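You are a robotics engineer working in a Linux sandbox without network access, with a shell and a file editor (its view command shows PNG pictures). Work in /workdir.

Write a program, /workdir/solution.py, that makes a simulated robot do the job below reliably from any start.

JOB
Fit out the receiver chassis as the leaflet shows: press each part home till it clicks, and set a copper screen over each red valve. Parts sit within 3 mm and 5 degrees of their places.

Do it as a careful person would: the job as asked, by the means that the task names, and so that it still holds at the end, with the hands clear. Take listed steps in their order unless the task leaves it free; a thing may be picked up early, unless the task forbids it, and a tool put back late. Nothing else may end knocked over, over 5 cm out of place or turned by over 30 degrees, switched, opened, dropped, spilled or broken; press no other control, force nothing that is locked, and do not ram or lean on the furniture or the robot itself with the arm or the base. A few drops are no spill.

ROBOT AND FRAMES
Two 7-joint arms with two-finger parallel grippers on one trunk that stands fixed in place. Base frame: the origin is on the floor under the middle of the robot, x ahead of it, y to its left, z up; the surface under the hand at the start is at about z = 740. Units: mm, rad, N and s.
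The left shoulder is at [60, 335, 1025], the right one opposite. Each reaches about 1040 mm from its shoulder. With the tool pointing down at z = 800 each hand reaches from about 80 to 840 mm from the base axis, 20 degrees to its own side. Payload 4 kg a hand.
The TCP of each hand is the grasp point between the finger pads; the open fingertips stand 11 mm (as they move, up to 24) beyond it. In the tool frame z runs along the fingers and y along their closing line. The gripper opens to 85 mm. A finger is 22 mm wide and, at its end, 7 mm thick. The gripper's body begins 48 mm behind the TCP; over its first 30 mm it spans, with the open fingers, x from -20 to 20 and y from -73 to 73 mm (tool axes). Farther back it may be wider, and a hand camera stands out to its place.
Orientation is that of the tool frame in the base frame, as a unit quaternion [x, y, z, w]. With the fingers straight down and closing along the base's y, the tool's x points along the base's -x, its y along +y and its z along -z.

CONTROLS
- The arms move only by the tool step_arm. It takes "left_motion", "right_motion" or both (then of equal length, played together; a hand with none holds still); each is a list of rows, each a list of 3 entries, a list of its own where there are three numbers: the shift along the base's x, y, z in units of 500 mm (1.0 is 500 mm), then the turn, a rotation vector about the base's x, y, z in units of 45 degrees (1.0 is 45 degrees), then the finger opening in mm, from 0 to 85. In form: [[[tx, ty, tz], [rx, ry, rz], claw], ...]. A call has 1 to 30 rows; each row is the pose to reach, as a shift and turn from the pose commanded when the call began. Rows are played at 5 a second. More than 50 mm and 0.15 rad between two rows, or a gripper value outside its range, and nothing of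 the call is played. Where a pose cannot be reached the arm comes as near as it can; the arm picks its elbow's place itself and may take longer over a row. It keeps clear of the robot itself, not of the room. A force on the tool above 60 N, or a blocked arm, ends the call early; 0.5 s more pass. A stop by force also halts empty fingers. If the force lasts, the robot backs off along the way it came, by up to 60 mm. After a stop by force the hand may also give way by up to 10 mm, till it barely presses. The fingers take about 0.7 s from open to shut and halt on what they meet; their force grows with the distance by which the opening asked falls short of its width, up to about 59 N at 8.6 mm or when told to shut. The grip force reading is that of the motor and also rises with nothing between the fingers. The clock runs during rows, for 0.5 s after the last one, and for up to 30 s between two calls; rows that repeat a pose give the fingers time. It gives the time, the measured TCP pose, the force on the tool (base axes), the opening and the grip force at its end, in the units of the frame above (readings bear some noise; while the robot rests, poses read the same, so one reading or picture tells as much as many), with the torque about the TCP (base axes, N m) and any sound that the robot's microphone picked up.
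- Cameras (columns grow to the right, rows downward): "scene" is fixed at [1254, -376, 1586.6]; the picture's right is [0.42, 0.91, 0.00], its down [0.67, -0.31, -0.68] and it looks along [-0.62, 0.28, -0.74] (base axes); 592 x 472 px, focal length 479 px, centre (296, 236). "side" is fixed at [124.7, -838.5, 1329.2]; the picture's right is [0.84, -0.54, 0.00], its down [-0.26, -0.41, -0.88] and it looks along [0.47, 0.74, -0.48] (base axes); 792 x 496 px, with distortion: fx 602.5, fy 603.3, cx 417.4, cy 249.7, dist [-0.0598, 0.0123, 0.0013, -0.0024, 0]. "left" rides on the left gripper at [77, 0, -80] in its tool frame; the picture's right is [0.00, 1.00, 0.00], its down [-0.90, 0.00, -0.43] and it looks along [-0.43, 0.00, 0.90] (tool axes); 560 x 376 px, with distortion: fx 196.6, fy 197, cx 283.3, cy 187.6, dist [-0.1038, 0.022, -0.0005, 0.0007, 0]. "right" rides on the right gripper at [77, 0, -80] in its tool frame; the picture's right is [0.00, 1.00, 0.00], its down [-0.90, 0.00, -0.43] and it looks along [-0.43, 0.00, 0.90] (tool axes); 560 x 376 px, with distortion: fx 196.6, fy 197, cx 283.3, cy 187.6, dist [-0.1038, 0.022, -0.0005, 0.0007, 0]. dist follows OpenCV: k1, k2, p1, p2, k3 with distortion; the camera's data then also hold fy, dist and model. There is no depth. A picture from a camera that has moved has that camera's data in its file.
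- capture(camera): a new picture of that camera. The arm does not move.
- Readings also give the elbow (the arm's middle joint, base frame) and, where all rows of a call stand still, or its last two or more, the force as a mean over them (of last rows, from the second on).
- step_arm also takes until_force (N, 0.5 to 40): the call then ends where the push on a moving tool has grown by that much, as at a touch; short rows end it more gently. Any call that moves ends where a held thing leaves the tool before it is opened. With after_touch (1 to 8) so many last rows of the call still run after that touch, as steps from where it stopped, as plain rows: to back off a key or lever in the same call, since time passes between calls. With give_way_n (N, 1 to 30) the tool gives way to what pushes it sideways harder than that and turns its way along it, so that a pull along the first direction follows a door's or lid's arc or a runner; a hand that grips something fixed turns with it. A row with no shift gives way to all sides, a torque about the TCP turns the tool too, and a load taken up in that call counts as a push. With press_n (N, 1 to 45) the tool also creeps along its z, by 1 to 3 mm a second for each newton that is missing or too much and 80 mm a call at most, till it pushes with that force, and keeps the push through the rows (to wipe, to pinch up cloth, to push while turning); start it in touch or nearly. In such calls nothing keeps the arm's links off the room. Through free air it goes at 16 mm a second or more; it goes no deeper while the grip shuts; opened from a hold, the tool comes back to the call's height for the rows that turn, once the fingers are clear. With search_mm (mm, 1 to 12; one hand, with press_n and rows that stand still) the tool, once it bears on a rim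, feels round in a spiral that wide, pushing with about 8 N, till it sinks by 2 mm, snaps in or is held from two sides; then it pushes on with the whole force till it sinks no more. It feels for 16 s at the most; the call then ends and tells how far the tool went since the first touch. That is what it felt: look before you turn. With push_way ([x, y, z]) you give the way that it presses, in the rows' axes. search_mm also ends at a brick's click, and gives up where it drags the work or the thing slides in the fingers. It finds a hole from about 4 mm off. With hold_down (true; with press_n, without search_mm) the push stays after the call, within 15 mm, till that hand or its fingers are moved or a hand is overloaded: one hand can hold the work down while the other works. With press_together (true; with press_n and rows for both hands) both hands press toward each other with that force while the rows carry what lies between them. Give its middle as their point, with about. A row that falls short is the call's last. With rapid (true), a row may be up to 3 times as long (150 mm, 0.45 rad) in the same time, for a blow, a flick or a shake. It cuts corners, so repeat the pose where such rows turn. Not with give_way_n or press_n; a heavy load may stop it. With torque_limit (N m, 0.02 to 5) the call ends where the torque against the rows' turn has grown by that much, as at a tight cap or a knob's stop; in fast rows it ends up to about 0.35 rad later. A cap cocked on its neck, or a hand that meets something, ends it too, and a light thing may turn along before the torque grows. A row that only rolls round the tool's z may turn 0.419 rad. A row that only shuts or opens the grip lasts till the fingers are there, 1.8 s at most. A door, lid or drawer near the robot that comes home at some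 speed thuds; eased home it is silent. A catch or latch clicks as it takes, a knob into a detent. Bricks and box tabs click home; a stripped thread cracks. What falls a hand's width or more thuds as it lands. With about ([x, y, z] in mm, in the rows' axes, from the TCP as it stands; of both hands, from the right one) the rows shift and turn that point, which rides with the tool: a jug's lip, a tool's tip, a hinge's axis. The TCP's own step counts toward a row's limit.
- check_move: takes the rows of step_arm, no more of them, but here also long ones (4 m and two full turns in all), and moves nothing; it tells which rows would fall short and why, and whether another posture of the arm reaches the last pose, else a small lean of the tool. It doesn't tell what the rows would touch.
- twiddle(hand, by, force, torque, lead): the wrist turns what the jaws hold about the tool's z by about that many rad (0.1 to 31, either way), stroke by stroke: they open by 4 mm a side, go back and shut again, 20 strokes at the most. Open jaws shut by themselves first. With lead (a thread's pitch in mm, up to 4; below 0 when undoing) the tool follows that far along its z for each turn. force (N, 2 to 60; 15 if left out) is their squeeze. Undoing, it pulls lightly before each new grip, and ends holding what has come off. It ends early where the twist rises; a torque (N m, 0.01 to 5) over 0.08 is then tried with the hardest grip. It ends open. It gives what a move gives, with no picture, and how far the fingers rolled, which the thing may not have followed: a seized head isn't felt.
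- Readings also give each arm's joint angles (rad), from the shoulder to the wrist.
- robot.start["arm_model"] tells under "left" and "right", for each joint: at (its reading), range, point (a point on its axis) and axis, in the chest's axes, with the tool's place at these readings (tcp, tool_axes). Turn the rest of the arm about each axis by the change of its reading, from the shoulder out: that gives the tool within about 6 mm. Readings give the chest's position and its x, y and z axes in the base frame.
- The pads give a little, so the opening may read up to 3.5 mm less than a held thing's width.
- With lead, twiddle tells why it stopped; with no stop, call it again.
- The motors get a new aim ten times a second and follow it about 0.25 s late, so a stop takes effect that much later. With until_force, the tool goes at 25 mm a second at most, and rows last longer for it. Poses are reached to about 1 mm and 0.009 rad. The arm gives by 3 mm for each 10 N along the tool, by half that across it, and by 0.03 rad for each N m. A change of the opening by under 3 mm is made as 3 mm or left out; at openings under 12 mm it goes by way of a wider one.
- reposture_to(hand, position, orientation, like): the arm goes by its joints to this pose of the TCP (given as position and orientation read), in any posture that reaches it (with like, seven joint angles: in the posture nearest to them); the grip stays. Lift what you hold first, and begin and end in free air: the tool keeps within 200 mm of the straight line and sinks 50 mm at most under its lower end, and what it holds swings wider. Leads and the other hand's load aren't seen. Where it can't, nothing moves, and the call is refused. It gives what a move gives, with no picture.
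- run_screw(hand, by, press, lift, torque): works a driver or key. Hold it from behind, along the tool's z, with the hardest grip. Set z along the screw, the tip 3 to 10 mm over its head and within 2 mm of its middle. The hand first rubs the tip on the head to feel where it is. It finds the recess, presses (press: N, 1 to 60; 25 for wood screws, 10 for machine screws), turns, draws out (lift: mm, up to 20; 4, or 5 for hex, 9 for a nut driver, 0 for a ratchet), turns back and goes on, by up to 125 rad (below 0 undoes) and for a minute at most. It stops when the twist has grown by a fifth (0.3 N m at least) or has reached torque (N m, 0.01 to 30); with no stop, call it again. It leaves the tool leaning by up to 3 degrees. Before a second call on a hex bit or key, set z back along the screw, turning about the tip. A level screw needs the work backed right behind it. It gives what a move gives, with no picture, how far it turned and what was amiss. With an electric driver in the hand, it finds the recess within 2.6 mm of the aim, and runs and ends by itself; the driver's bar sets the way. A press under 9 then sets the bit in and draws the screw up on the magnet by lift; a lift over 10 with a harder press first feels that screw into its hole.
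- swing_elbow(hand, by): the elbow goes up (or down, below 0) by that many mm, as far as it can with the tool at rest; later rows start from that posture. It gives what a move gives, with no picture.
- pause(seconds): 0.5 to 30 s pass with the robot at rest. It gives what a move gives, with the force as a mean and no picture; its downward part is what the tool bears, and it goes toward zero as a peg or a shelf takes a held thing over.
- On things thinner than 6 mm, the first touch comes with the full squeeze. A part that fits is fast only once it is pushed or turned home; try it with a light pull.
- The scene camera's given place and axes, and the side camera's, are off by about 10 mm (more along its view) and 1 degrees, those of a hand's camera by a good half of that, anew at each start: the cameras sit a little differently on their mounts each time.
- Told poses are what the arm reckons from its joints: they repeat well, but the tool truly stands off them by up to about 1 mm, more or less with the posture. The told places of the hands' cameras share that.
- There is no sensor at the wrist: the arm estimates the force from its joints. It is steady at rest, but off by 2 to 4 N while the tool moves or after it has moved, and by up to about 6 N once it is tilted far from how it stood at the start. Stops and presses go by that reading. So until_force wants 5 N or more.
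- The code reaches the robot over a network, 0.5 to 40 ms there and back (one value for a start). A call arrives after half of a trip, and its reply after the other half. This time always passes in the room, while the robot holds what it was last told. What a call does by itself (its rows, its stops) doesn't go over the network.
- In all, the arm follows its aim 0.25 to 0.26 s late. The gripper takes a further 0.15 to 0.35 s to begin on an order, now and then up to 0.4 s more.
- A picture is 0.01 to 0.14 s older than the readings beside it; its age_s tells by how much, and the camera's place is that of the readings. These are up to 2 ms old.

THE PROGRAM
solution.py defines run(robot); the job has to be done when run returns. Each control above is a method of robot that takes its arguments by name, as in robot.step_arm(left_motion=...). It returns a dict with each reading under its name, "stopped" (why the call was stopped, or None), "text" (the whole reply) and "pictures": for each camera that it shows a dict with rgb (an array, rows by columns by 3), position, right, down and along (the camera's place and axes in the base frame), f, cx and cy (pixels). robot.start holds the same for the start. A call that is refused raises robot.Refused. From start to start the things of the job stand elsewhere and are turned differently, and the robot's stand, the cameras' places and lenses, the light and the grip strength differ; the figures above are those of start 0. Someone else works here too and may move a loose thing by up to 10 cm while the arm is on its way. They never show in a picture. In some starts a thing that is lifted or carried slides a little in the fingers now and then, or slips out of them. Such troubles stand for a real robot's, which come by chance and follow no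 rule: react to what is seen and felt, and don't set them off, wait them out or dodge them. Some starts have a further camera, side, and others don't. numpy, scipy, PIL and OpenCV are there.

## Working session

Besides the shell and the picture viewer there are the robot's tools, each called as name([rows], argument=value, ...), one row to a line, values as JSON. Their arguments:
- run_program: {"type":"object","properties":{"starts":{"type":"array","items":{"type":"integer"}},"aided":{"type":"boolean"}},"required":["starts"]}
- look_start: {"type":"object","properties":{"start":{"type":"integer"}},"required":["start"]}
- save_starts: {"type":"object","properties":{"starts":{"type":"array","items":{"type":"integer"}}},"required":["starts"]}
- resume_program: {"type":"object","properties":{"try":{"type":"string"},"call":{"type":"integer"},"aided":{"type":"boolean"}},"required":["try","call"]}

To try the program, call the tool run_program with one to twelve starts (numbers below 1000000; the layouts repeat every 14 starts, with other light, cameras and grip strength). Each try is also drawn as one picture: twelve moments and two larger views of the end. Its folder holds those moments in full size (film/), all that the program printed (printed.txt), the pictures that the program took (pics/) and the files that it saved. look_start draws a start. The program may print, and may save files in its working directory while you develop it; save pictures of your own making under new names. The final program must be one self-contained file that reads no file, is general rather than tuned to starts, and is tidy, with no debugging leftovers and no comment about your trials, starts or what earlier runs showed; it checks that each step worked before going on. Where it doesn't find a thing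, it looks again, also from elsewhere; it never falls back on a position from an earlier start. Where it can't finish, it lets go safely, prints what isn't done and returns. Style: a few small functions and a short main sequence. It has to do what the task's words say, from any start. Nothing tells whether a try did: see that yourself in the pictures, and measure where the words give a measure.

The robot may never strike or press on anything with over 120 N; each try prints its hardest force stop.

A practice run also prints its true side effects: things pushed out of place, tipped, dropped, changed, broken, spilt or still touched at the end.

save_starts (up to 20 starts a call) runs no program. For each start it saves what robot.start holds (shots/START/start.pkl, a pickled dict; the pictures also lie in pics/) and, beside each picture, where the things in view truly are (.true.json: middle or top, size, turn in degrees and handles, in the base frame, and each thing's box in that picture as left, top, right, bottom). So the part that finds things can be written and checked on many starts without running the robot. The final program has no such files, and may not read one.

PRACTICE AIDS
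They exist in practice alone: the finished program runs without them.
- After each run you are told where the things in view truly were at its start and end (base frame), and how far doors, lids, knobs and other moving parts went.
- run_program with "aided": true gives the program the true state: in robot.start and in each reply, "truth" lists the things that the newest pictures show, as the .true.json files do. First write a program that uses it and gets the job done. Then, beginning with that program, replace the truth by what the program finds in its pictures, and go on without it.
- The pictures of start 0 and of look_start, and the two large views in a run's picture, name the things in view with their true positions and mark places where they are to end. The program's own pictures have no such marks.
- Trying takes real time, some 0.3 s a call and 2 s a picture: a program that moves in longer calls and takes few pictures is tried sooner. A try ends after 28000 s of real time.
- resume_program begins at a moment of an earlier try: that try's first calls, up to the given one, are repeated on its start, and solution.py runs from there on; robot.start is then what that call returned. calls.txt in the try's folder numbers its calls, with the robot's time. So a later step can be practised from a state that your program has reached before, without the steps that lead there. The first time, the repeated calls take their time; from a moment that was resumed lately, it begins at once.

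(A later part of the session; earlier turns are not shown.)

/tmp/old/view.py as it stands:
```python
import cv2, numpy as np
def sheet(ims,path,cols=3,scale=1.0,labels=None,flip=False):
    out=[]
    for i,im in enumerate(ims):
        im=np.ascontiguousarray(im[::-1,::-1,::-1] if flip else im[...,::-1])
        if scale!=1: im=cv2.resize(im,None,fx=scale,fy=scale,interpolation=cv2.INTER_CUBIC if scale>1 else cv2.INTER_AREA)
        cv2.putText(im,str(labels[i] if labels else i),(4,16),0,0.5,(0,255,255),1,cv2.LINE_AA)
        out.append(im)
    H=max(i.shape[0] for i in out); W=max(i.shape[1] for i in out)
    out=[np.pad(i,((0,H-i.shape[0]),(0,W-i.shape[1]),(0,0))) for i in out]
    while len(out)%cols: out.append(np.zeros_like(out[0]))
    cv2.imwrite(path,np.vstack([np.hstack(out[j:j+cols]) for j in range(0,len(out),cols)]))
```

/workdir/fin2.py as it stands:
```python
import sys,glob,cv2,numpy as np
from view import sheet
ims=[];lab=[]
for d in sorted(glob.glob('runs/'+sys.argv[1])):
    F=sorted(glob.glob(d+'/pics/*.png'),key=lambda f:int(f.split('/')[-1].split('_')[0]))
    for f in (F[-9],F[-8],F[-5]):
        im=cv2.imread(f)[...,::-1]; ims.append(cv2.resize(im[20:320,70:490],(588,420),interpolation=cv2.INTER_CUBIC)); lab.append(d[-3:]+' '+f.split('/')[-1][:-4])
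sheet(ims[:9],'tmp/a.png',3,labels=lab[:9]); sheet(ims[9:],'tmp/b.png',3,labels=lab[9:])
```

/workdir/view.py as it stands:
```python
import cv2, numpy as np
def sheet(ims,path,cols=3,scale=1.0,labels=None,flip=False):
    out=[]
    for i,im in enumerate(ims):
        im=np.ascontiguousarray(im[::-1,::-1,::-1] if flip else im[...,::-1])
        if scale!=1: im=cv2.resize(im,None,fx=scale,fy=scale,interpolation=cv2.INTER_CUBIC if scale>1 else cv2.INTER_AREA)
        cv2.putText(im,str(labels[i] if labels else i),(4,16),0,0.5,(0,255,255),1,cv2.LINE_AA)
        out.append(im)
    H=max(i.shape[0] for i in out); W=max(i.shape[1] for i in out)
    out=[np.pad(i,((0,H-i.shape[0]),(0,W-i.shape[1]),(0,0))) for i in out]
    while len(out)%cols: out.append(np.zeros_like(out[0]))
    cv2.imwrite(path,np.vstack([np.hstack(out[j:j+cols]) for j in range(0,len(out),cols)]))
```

View /workdir/tmp/a.png

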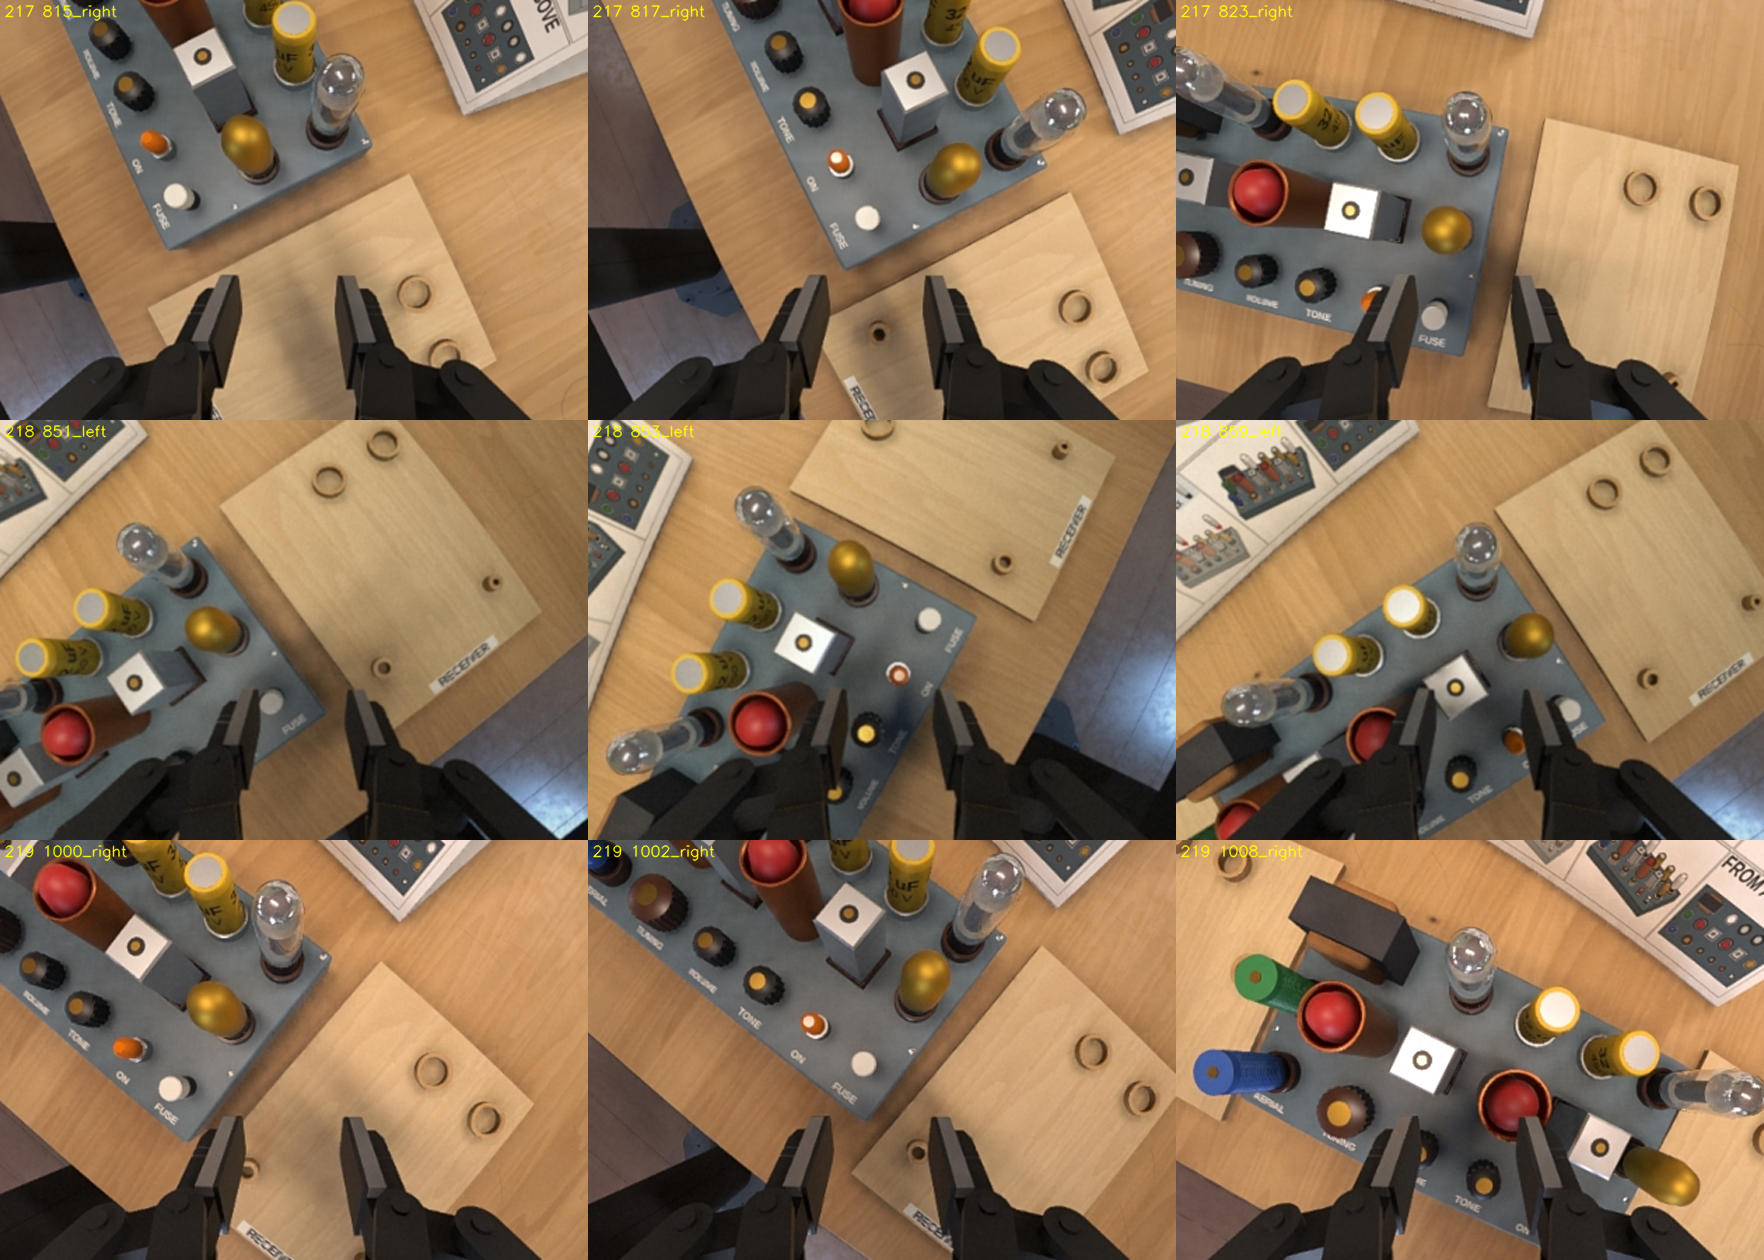

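View /workdir/tmp/b.png

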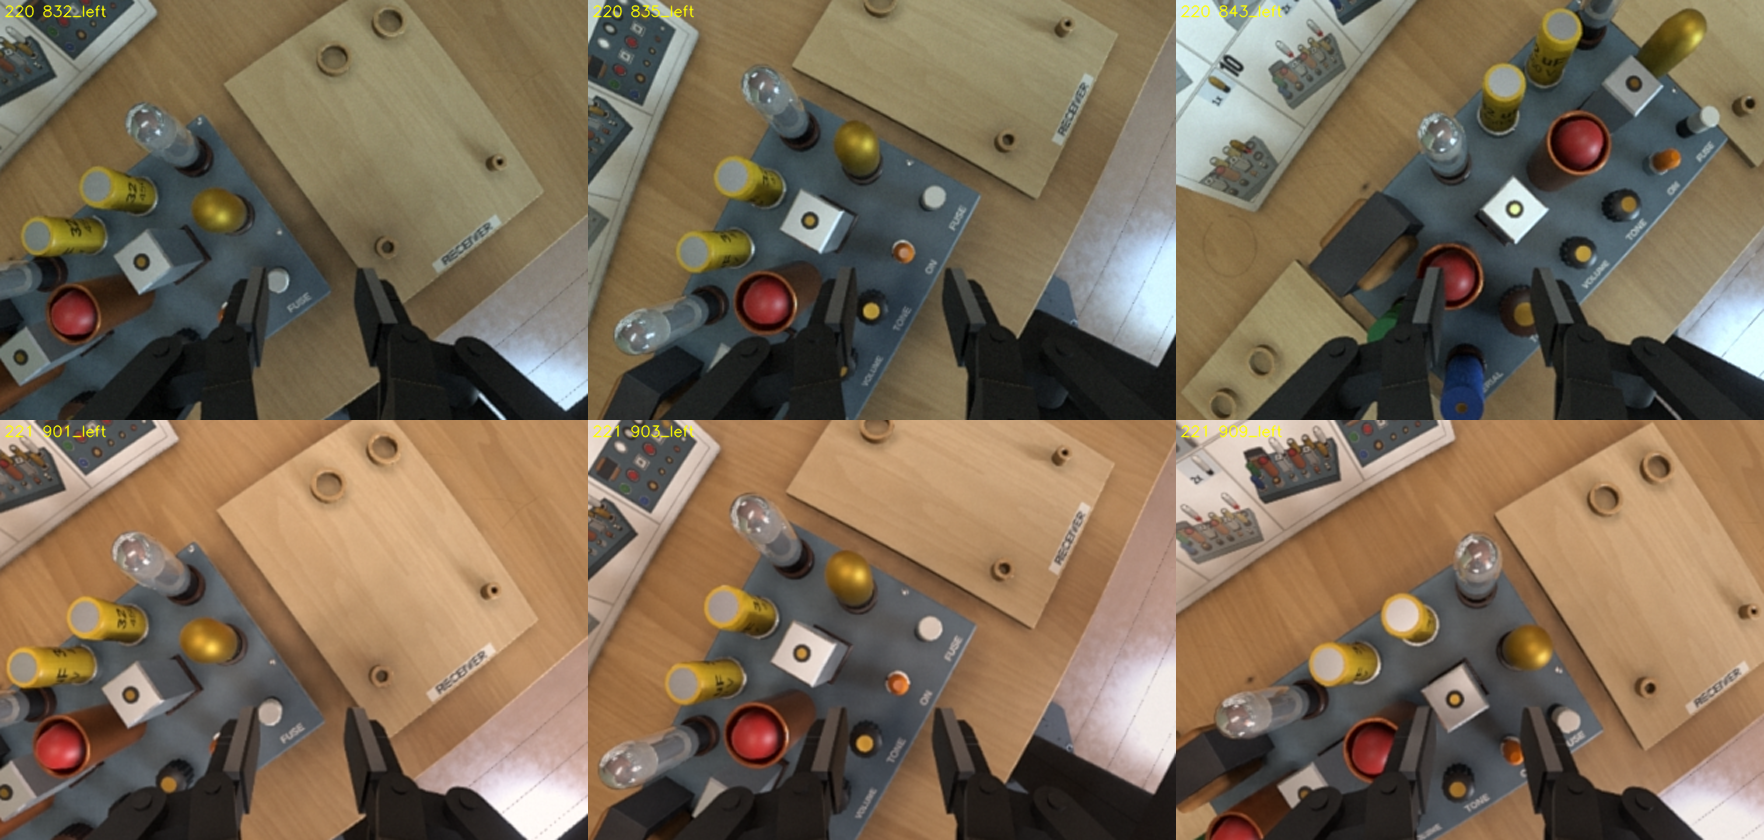

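run_program(starts=[222,223,224,225,226])

```text
start 222: the program ran to its end; ended at 1414 s after 783 calls; force stops 0; side effects: none; picture: runs/035_start222/film.png
truly, at the start (base frame, mm): copper screen middle [315.0, 807.0, 785.0], turned 154.0 degrees; copper screen middle [299.0, 417.0, 777.0], turned 139.0 degrees; green coil middle [262.0, 878.0, 763.0], turned 7.0 degrees; blue coil middle [191.0, 834.0, 763.0], turned -13.0 degrees; red valve middle [439.0, 757.0, 755.0], turned -7.0 degrees; red valve middle [217.0, 730.0, 790.0], turned -42.0 degrees; gold valve middle [679.0, 546.0, 755.0], turned -31.0 degrees; clear valve middle [14.0, 891.0, 755.0], turned -50.0 degrees; clear valve middle [508.0, 335.0, 763.0], turned -85.0 degrees; square filter can middle [161.0, 780.0, 782.0], turned -42.0 degrees; square filter can middle [638.0, 320.0, 782.0], turned -45.0 degrees; smoothing capacitor middle [649.0, 446.0, 763.0], turned -22.0 degrees; smoothing capacitor middle [467.0, 228.0, 755.0], turned -9.0 degrees; large knob middle [218.0, 1013.0, 751.0], turned -134.0 degrees; small knob middle [151.0, 660.0, 759.0], turned -159.0 degrees; small knob middle [638.0, 118.0, 751.0], turned -14.0 degrees
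truly, at the end (base frame, mm): copper screen middle [355.0, 624.0, 821.0], turned 81.0 degrees; copper screen middle [439.0, 539.0, 821.0], turned 160.0 degrees; green coil middle [312.0, 666.0, 818.0], turned 153.0 degrees; blue coil middle [265.0, 619.0, 818.0], turned 132.0 degrees; red valve middle [439.0, 539.0, 826.0], turned 122.0 degrees; red valve middle [355.0, 624.0, 826.0], turned -83.0 degrees; gold valve middle [524.0, 454.0, 823.0], turned -105.0 degrees; clear valve middle [570.0, 500.0, 830.0], turned 81.0 degrees; clear valve middle [443.0, 627.0, 830.0], turned 135.0 degrees; square filter can middle [482.0, 496.0, 818.0], turned -135.0 degrees; square filter can middle [397.0, 581.0, 818.0], turned -45.0 degrees; smoothing capacitor middle [486.0, 585.0, 815.0], turned 82.0 degrees; smoothing capacitor middle [528.0, 542.0, 815.0], turned -75.0 degrees; large knob middle [316.0, 568.0, 798.0], turned 106.0 degrees; small knob middle [404.0, 480.0, 798.0], turned -144.0 degrees; small knob middle [364.0, 520.0, 798.0], turned 30.0 degrees
lamp: the part is not where it was
clear valve: the part is not where it was
All parts are fitted.

start 223: the program ran to its end; ended at 1253 s after 730 calls; force stops 0; side effects: none; picture: runs/035_start223/film.png
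truly, at the start (base frame, mm): copper screen middle [771.0, 350.0, 785.0], turned 141.0 degrees; copper screen middle [579.0, -140.0, 785.0], turned -72.0 degrees; green coil middle [587.0, 505.0, 763.0], turned -17.0 degrees; blue coil middle [663.0, 573.0, 758.0], turned 152.0 degrees; red valve middle [505.0, 333.0, 763.0], turned -46.0 degrees; red valve middle [645.0, 365.0, 790.0], turned -84.0 degrees; gold valve middle [749.0, -207.0, 764.0], turned -106.0 degrees; clear valve middle [495.0, 447.0, 764.0], turned 45.0 degrees; clear valve middle [803.0, -39.0, 755.0], turned -113.0 degrees; square filter can middle [638.0, 439.0, 782.0], turned -84.0 degrees; square filter can middle [638.0, -246.0, 782.0], turned -93.0 degrees; smoothing capacitor middle [488.0, -286.0, 763.0], turned 78.0 degrees; smoothing capacitor middle [776.0, -271.0, 763.0], turned 134.0 degrees; large knob middle [574.0, 435.0, 759.0], turned -169.0 degrees; small knob middle [440.0, 533.0, 751.0], turned 26.0 degrees; small knob middle [766.0, -334.0, 759.0], turned 15.0 degrees
truly, at the end (base frame, mm): copper screen middle [641.0, 70.0, 821.0], turned 120.0 degrees; copper screen middle [641.0, 190.0, 821.0], turned -46.0 degrees; green coil middle [642.0, 250.0, 818.0], turned 114.0 degrees; blue coil middle [575.0, 250.0, 818.0], turned 80.0 degrees; red valve middle [642.0, 71.0, 826.0], turned -113.0 degrees; red valve middle [642.0, 190.0, 826.0], turned -66.0 degrees; gold valve middle [642.0, -50.0, 823.0], turned 80.0 degrees; clear valve middle [707.0, 130.0, 830.0], turned 88.0 degrees; clear valve middle [707.0, -50.0, 830.0], turned -165.0 degrees; square filter can middle [642.0, 10.0, 818.0], turned -180.0 degrees; square filter can middle [642.0, 130.0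, 818.0], turned -180.0 degrees; smoothing capacitor middle [707.0, 10.0, 815.0], turned -101.0 degrees; smoothing capacitor middle [707.0, 70.0, 815.0], turned -131.0 degrees; large knob middle [575.0, 178.0, 798.0], turned 159.0 degrees; small knob middle [575.0, 110.0, 798.0], turned -78.0 degrees; small knob middle [575.0, 54.0, 798.0], turned 75.0 degrees
All parts are fitted.

start 224: the program ran to its end; ended at 1585 s after 913 calls; force stops 0; side effects: none; picture: runs/035_start224/film.png
truly, at the start (base frame, mm): copper screen middle [576.0, 466.0, 777.0], turned 17.0 degrees; copper screen middle [790.0, -95.0, 777.0], turned -154.0 degrees; green coil middle [731.0, 169.0, 763.0], turned -134.0 degrees; blue coil middle [570.0, 367.0, 763.0], turned 173.0 degrees; red valve middle [682.0, 275.0, 763.0], turned -1.0 degrees; red valve middle [627.0, 200.0, 790.0], turned -90.0 degrees; gold valve middle [534.0, -353.0, 763.0], turned -11.0 degrees; clear valve middle [661.0, 476.0, 755.0], turned 126.0 degrees; clear valve middle [585.0, -462.0, 763.0], turned 108.0 degrees; square filter can middle [627.0, 275.0, 782.0], turned -90.0 degrees; square filter can middle [627.0, -375.0, 782.0], turned -90.0 degrees; smoothing capacitor middle [869.0, -417.0, 755.0], turned 11.0 degrees; smoothing capacitor middle [477.0, -201.0, 755.0], turned 108.0 degrees; large knob middle [797.0, 44.0, 751.0], turned 148.0 degrees; small knob middle [766.0, 373.0, 759.0], turned -175.0 degrees; small knob middle [735.0, -527.0, 751.0], turned -36.0 degrees
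truly, at the end (base frame, mm): copper screen middle [643.0, 40.0, 821.0], turned -45.0 degrees; copper screen middle [642.0, -81.0, 821.0], turned -142.0 degrees; green coil middle [642.0, 100.0, 818.0], turned 80.0 degrees; blue coil middle [575.0, 100.0, 818.0], turned 147.0 degrees; red valve middle [642.0, -81.0, 826.0], turned 167.0 degrees; red valve middle [642.0, 40.0, 826.0], turned -75.0 degrees; gold valve middle [642.0, -200.0, 823.0], turned 163.0 degrees; clear valve middle [707.0, -201.0, 830.0], turned 160.0 degrees; clear valve middle [707.0, -20.0, 830.0], turned -119.0 degrees; square filter can middle [642.0, -20.0, 818.0], turned -90.0 degrees; square filter can middle [642.0, -140.0, 818.0], turned -90.0 degrees; smoothing capacitor middle [707.0, -140.0, 815.0], turned -116.0 degrees; smoothing capacitor middle [707.0, -80.0, 815.0], turned -91.0 degrees; large knob middle [575.0, 28.0, 798.0], turned 101.0 degrees; small knob middle [575.0, -40.0, 798.0], turned 138.0 degrees; small knob middle [575.0, -96.0, 798.0], turned -20.0 degrees
All parts are fitted.

start 225: the program ran to its end; ended at 1239 s after 733 calls; force stops 0; side effects: none; picture: runs/035_start225/film.png
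truly, at the start (base frame, mm): copper screen middle [808.0, 64.0, 777.0], turned -130.0 degrees; copper screen middle [902.0, -311.0, 777.0], turned 73.0 degrees; green coil middle [660.0, 569.0, 755.0], turned 68.0 degrees; blue coil middle [571.0, 503.0, 763.0], turned 0.0 degrees; red valve middle [545.0, 587.0, 755.0], turned -29.0 degrees; red valve middle [627.0, 350.0, 790.0], turned -90.0 degrees; gold valve middle [814.0, -92.0, 755.0], turned -149.0 degrees; clear valve middle [666.0, 636.0, 756.0], turned -133.0 degrees; clear valve middle [509.0, -416.0, 755.0], turned 91.0 degrees; square filter can middle [627.0, 425.0, 782.0], turned -90.0 degrees; square filter can middle [613.0, -212.0, 782.0], turned -93.0 degrees; smoothing capacitor middle [740.0, -158.0, 763.0], turned 146.0 degrees; smoothing capacitor middle [631.0, -415.0, 755.0], turned -122.0 degrees; large knob middle [715.0, 339.0, 759.0], turned 5.0 degrees; small knob middle [483.0, 254.0, 751.0], turned -94.0 degrees; small knob middle [763.0, -257.0, 757.0], turned -111.0 degrees
truly, at the end (base frame, mm): copper screen middle [642.0, 190.0, 821.0], turned -99.0 degrees; copper screen middle [642.0, 70.0, 821.0], turned 87.0 degrees; green coil middle [642.0, 250.0, 818.0], turned -124.0 degrees; blue coil middle [575.0, 250.0, 818.0], turned -109.0 degrees; red valve middle [642.0, 70.0, 826.0], turned -173.0 degrees; red valve middle [642.0, 190.0, 826.0], turned -87.0 degrees; gold valve middle [642.0, -50.0, 823.0], turned -136.0 degrees; clear valve middle [707.0, -51.0, 830.0], turned -149.0 degrees; clear valve middle [707.0, 130.0, 830.0], turned 179.0 degrees; square filter can middle [642.0, 10.0, 818.0], turned -90.0 degrees; square filter can middle [642.0, 130.0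, 818.0], turned -90.0 degrees; smoothing capacitor middle [707.0, 10.0, 815.0], turned -143.0 degrees; smoothing capacitor middle [707.0, 70.0, 815.0], turned -150.0 degrees; large knob middle [575.0, 178.0, 798.0], turned -9.0 degrees; small knob middle [575.0, 110.0, 798.0], turned -110.0 degrees; small knob middle [575.0, 54.0, 798.0], turned -69.0 degrees
All parts are fitted.

start 226: the program ran to its end; ended at 1371 s after 807 calls; force stops 0; side effects: none; picture: runs/035_start226/film.png
truly, at the start (base frame, mm): copper screen middle [714.0, 230.0, 785.0], turned -70.0 degrees; copper screen middle [445.0, -479.0, 777.0], turned 173.0 degrees; green coil middle [563.0, 270.0, 763.0], turned 15.0 degrees; blue coil middle [488.0, 55.0, 755.0], turned -7.0 degrees; red valve middle [446.0, 193.0, 757.0], turned -100.0 degrees; red valve middle [637.0, 207.0, 790.0], turned -87.0 degrees; gold valve middle [811.0, -158.0, 755.0], turned 78.0 degrees; clear valve middle [838.0, 305.0, 756.0], turned 65.0 degrees; clear valve middle [467.0, -255.0, 760.0], turned 174.0 degrees; square filter can middle [633.0, 282.0, 782.0], turned -87.0 degrees; square filter can middle [639.0, -367.0, 782.0], turned -93.0 degrees; smoothing capacitor middle [881.0, -415.0, 755.0], turned -22.0 degrees; smoothing capacitor middle [692.0, -383.0, 763.0], turned 159.0 degrees; large knob middle [597.0, 395.0, 758.0], turned 164.0 degrees; small knob middle [489.0, 269.0, 759.0], turned 98.0 degrees; small knob middle [761.0, -285.0, 759.0], turned 173.0 degrees
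truly, at the end (base frame, mm): copper screen middle [642.0, 40.0, 821.0], turned -88.0 degrees; copper screen middle [642.0, -81.0, 821.0], turned 146.0 degrees; green coil middle [642.0, 100.0, 818.0], turned 94.0 degrees; blue coil middle [575.0, 100.0, 818.0], turned -91.0 degrees; red valve middle [642.0, -80.0, 826.0], turned -107.0 degrees; red valve middle [642.0, 40.0, 826.0], turned -112.0 degrees; gold valve middle [642.0, -200.0, 823.0], turned -180.0 degrees; clear valve middle [706.0, -200.0, 830.0], turned -164.0 degrees; clear valve middle [706.0, -21.0, 830.0], turned -164.0 degrees; square filter can middle [642.0, -140.0, 818.0], turned -90.0 degrees; square filter can middle [642.0, -20.0, 818.0], turned -90.0 degrees; smoothing capacitor middle [707.0, -140.0, 815.0], turned -157.0 degrees; smoothing capacitor middle [707.0, -80.0, 815.0], turned -109.0 degrees; large knob middle [575.0, 28.0, 798.0], turned 129.0 degrees; small knob middle [575.0, -40.0, 798.0], turned 52.0 degrees; small knob middle [575.0, -96.0, 798.0], turned 173.0 degrees
clear valve: the part is not where it was
All parts are fitted.
```

```bash
cd /workdir; cmp solution.py tmp/cand3.py && echo same; export OMP_NUM_THREADS=1 OPENBLAS_NUM_THREADS=1; python fin2.py '035_*'; for d in runs/034_* runs/035_*; do echo "== $d"; cat $d/printed.txt; done; grep -n -E "note\(|x_dev|truth|open\(|# dev|imwrite|pickle|json" solution.py; grep -n -E "^(import|from) " solution.py
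```

```text
same
== runs/034_start217
All parts are fitted.
== runs/034_start218
green coil: the part slipped or met something
All parts are fitted.
== runs/034_start219
clear valve: the part did not click
All parts are fitted.
== runs/034_start220
capacitor: the part slipped or met something
capacitor: the part is not where it was
All parts are fitted.
== runs/034_start221
capacitor: the part did not go in
clear valve: the part is not where it was
All parts are fitted.
== runs/035_start222
lamp: the part is not where it was
clear valve: the part is not where it was
All parts are fitted.
== runs/035_start223
All parts are fitted.
== runs/035_start224
All parts are fitted.
== runs/035_start225
All parts are fitted.
== runs/035_start226
clear valve: the part is not where it was
All parts are fitted.
6:import copy
7:from collections import namedtuple
8:from contextlib import suppress
9:from functools import cache
11:import cv2
12:import numpy as np
13:from scipy.ndimage import map_coordinates
14:from scipy.optimize import least_squares
15:from scipy.spatial.transform import Rotation
```

View /workdir/runs/035_start222/film.png

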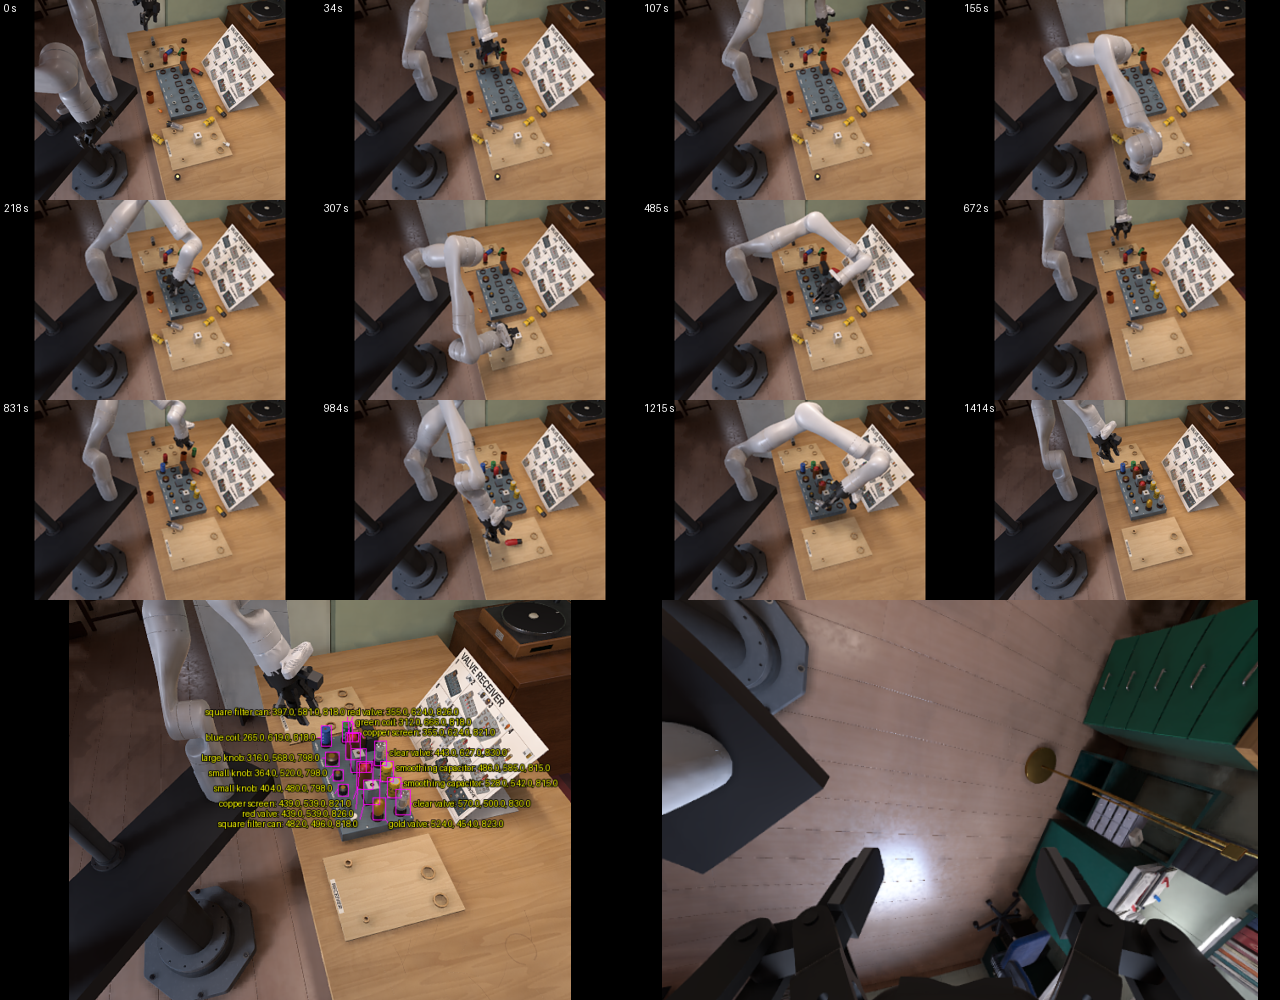

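View /workdir/tmp/a.png

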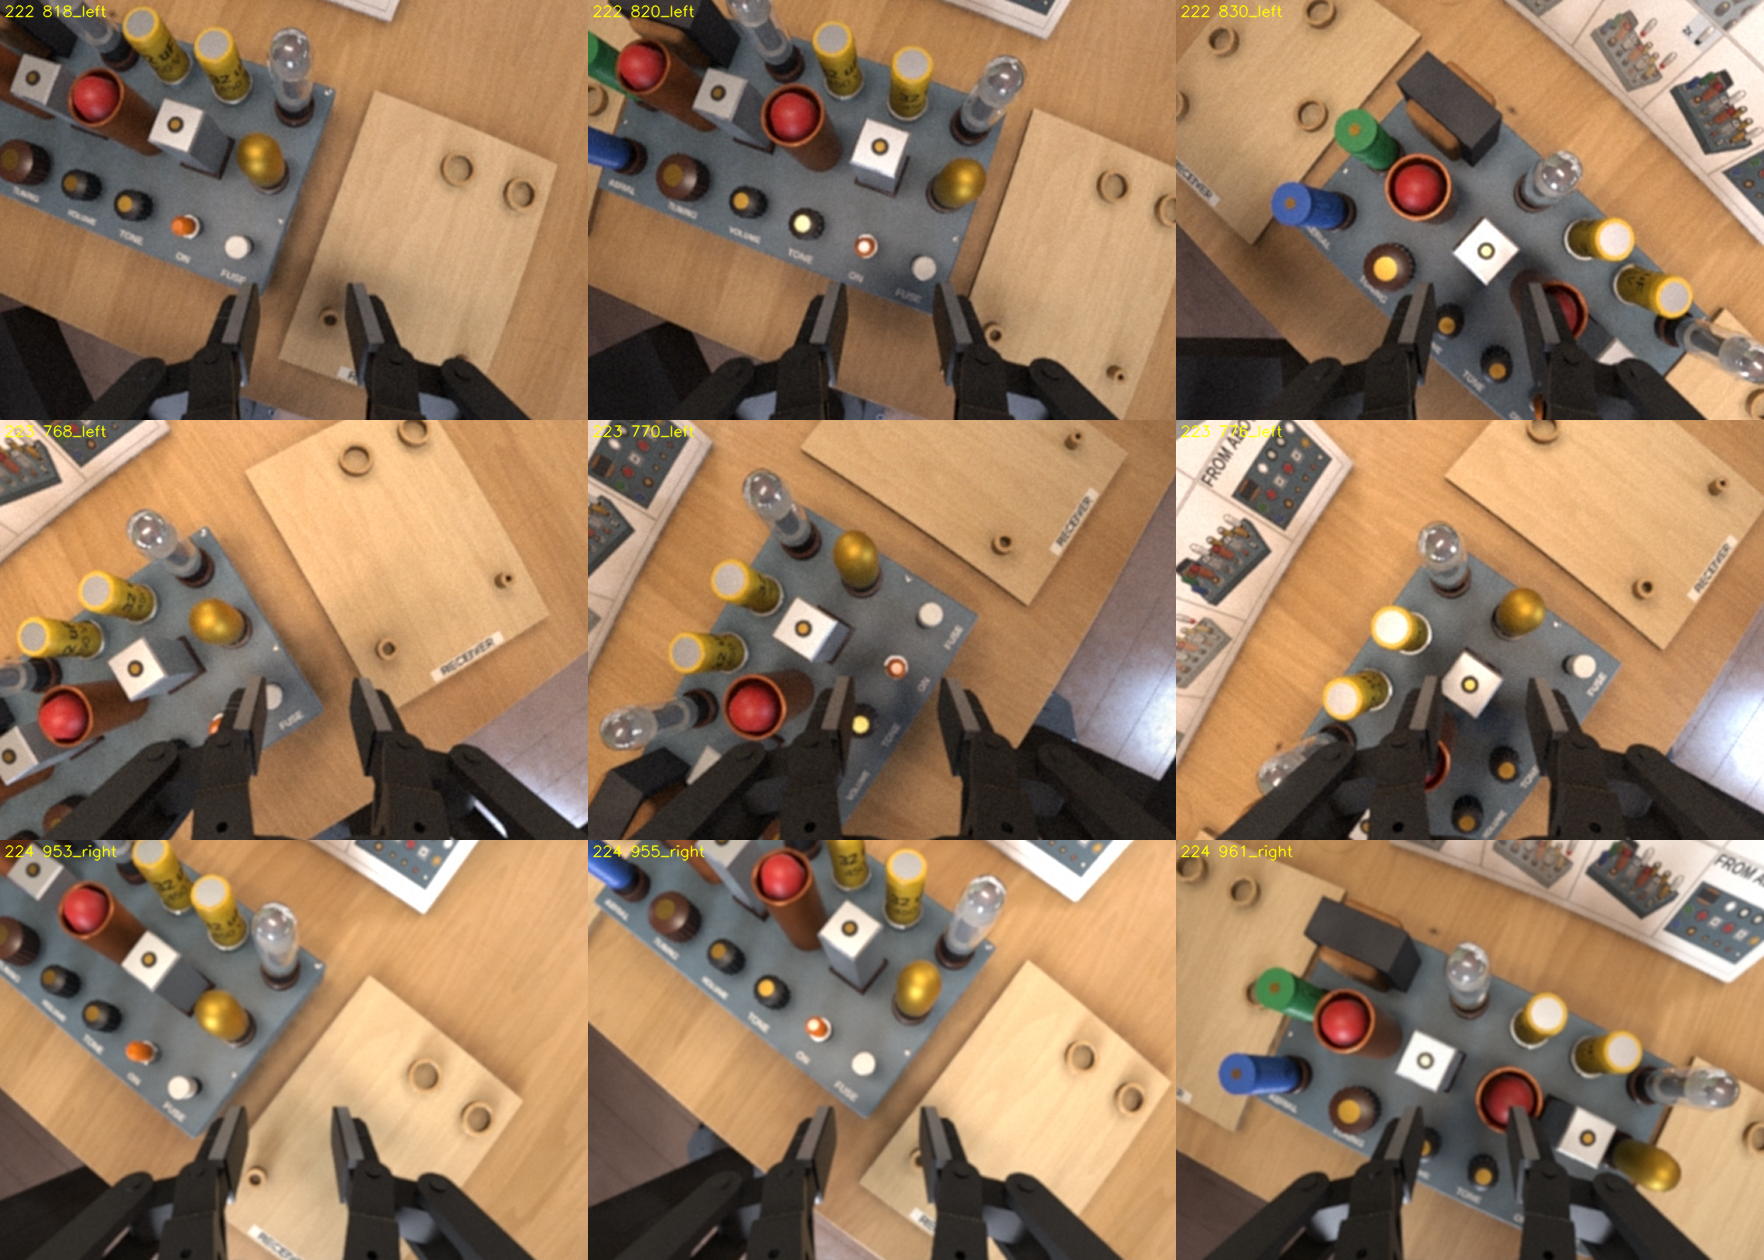

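View /workdir/tmp/b.png

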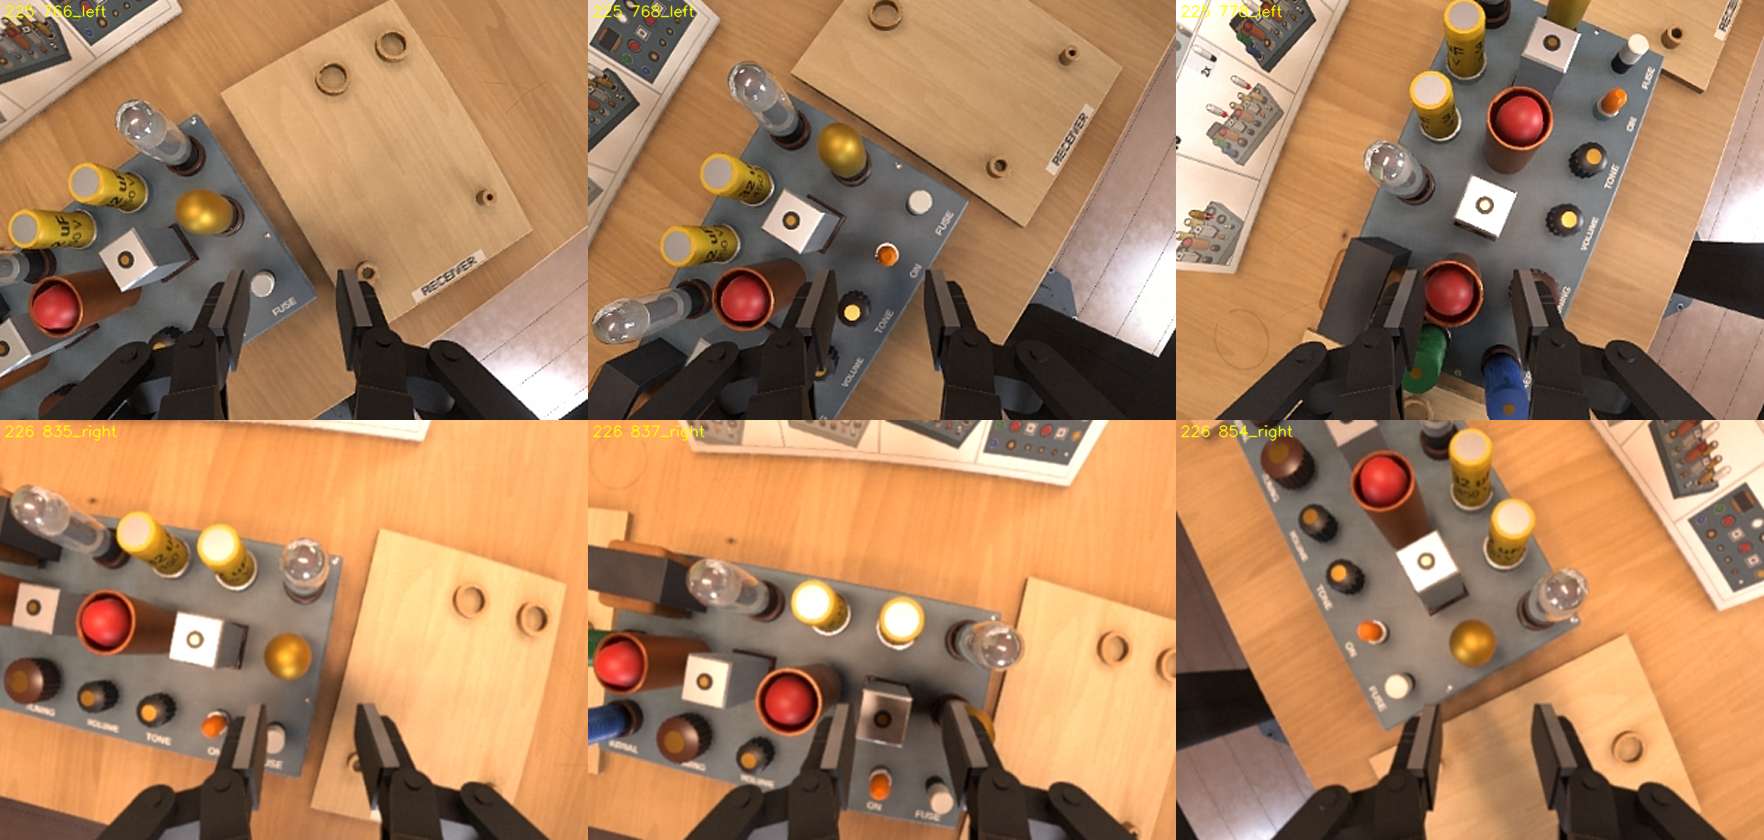

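```bash
cd /workdir; for d in runs/034_start218 runs/034_start220; do echo "== $d"; ls $d; head -3 $d/calls.txt | cut -c1-300; grep -n -i -E "left the tool|thud|slip" $d/calls.txt | cut -c1-260; done; echo; for d in runs/034_* runs/035_*; do echo "$d $(grep -c -i 'left the tool' $d/calls.txt) $(grep -c -i 'thud' $d/calls.txt)"; done; echo; grep -n "#" solution.py | cut -c1-170; sed -n 1,5p solution.py; grep -n -i -E "trial|earlier|practice|debug|tried" solution.py
```

```text
== runs/034_start218
calls.txt
film
film.png
pics
printed.txt
solution.py
1 3.2 s reposture_to
2 5.6 s reposture_to
3 9.7 s reposture_to
== runs/034_start220
calls.txt
film
film.png
pics
printed.txt
solution.py
1 3.2 s reposture_to
2 5.8 s reposture_to
3 9.7 s reposture_to

runs/034_start217 0 0
runs/034_start218 0 0
runs/034_start219 0 0
runs/034_start220 0 0
runs/034_start221 0 0
runs/035_start222 0 0
runs/035_start223 0 0
runs/035_start224 0 0
runs/035_start225 0 0
runs/035_start226 0 0

20:# ---------------------------------------------------------------- geometry
98:# -------------------------------------------------------------- kinematics
154:# ------------------------------------------------------------------ pictures
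259:# ------------------------------------------------------------------- chassis
260:# Its frame: origin on the top in the middle row, x from the knobs to the back, y to the left.
390:# ---------------------------------------------------------------------- arms
492:# ------------------------------------------------------ obstacles and travel
493:# An obstacle is an upright prism: x, y, yaw, half length, half width, corner radius, top, slope of the top.
645:# ------------------------------------------------------------------- colours
646:# Features: log red/green, log blue/green and log brightness, each relative to the table's wood.
647:# A row holds a colour's three means, three spreads and three correlations.
726:# --------------------------------------------------------------------- parts
727:# A part's frame: origin in the middle of its lower end, z along it toward its top.
992:# --------------------------------------------------------------------- scene
1010:STEPS = [  # as the leaflet numbers them, from 2 to 10
1081:        self.snags, self.blanks, self.lost = [], [], {}  # blocked grasps, empty grips, and where parts fell
1318:# ------------------------------------------------------------------ planning
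1319:# A grasp is the tool's pose in the part's frame.
1492:# ------------------------------------------------------------------- looking
1658:# ------------------------------------------------------------------ handling
1817:        arm.move(raised(arm.aim, -12), step=2.5, until_force=4)  # it takes a stop to make the commanded pose the measured one
"""Fits out the receiver chassis in the leaflet's order.

The hand cameras are calibrated on the chassis's sockets and the parts are found by their shape and colour. Each part is
taken, stood upright in its socket and pressed home till it clicks.
"""
143:        tried = forward(hand, joints + np.r_[np.zeros((1, 7)), np.eye(7) * 1e-4])
144:        miss = np.c_[(tried[:, :3, 3] - T[:3, 3]) / 300, Rotation.from_matrix(tried[:, :3, :3] @ T[:3, :3].T).as_rotvec()]
```

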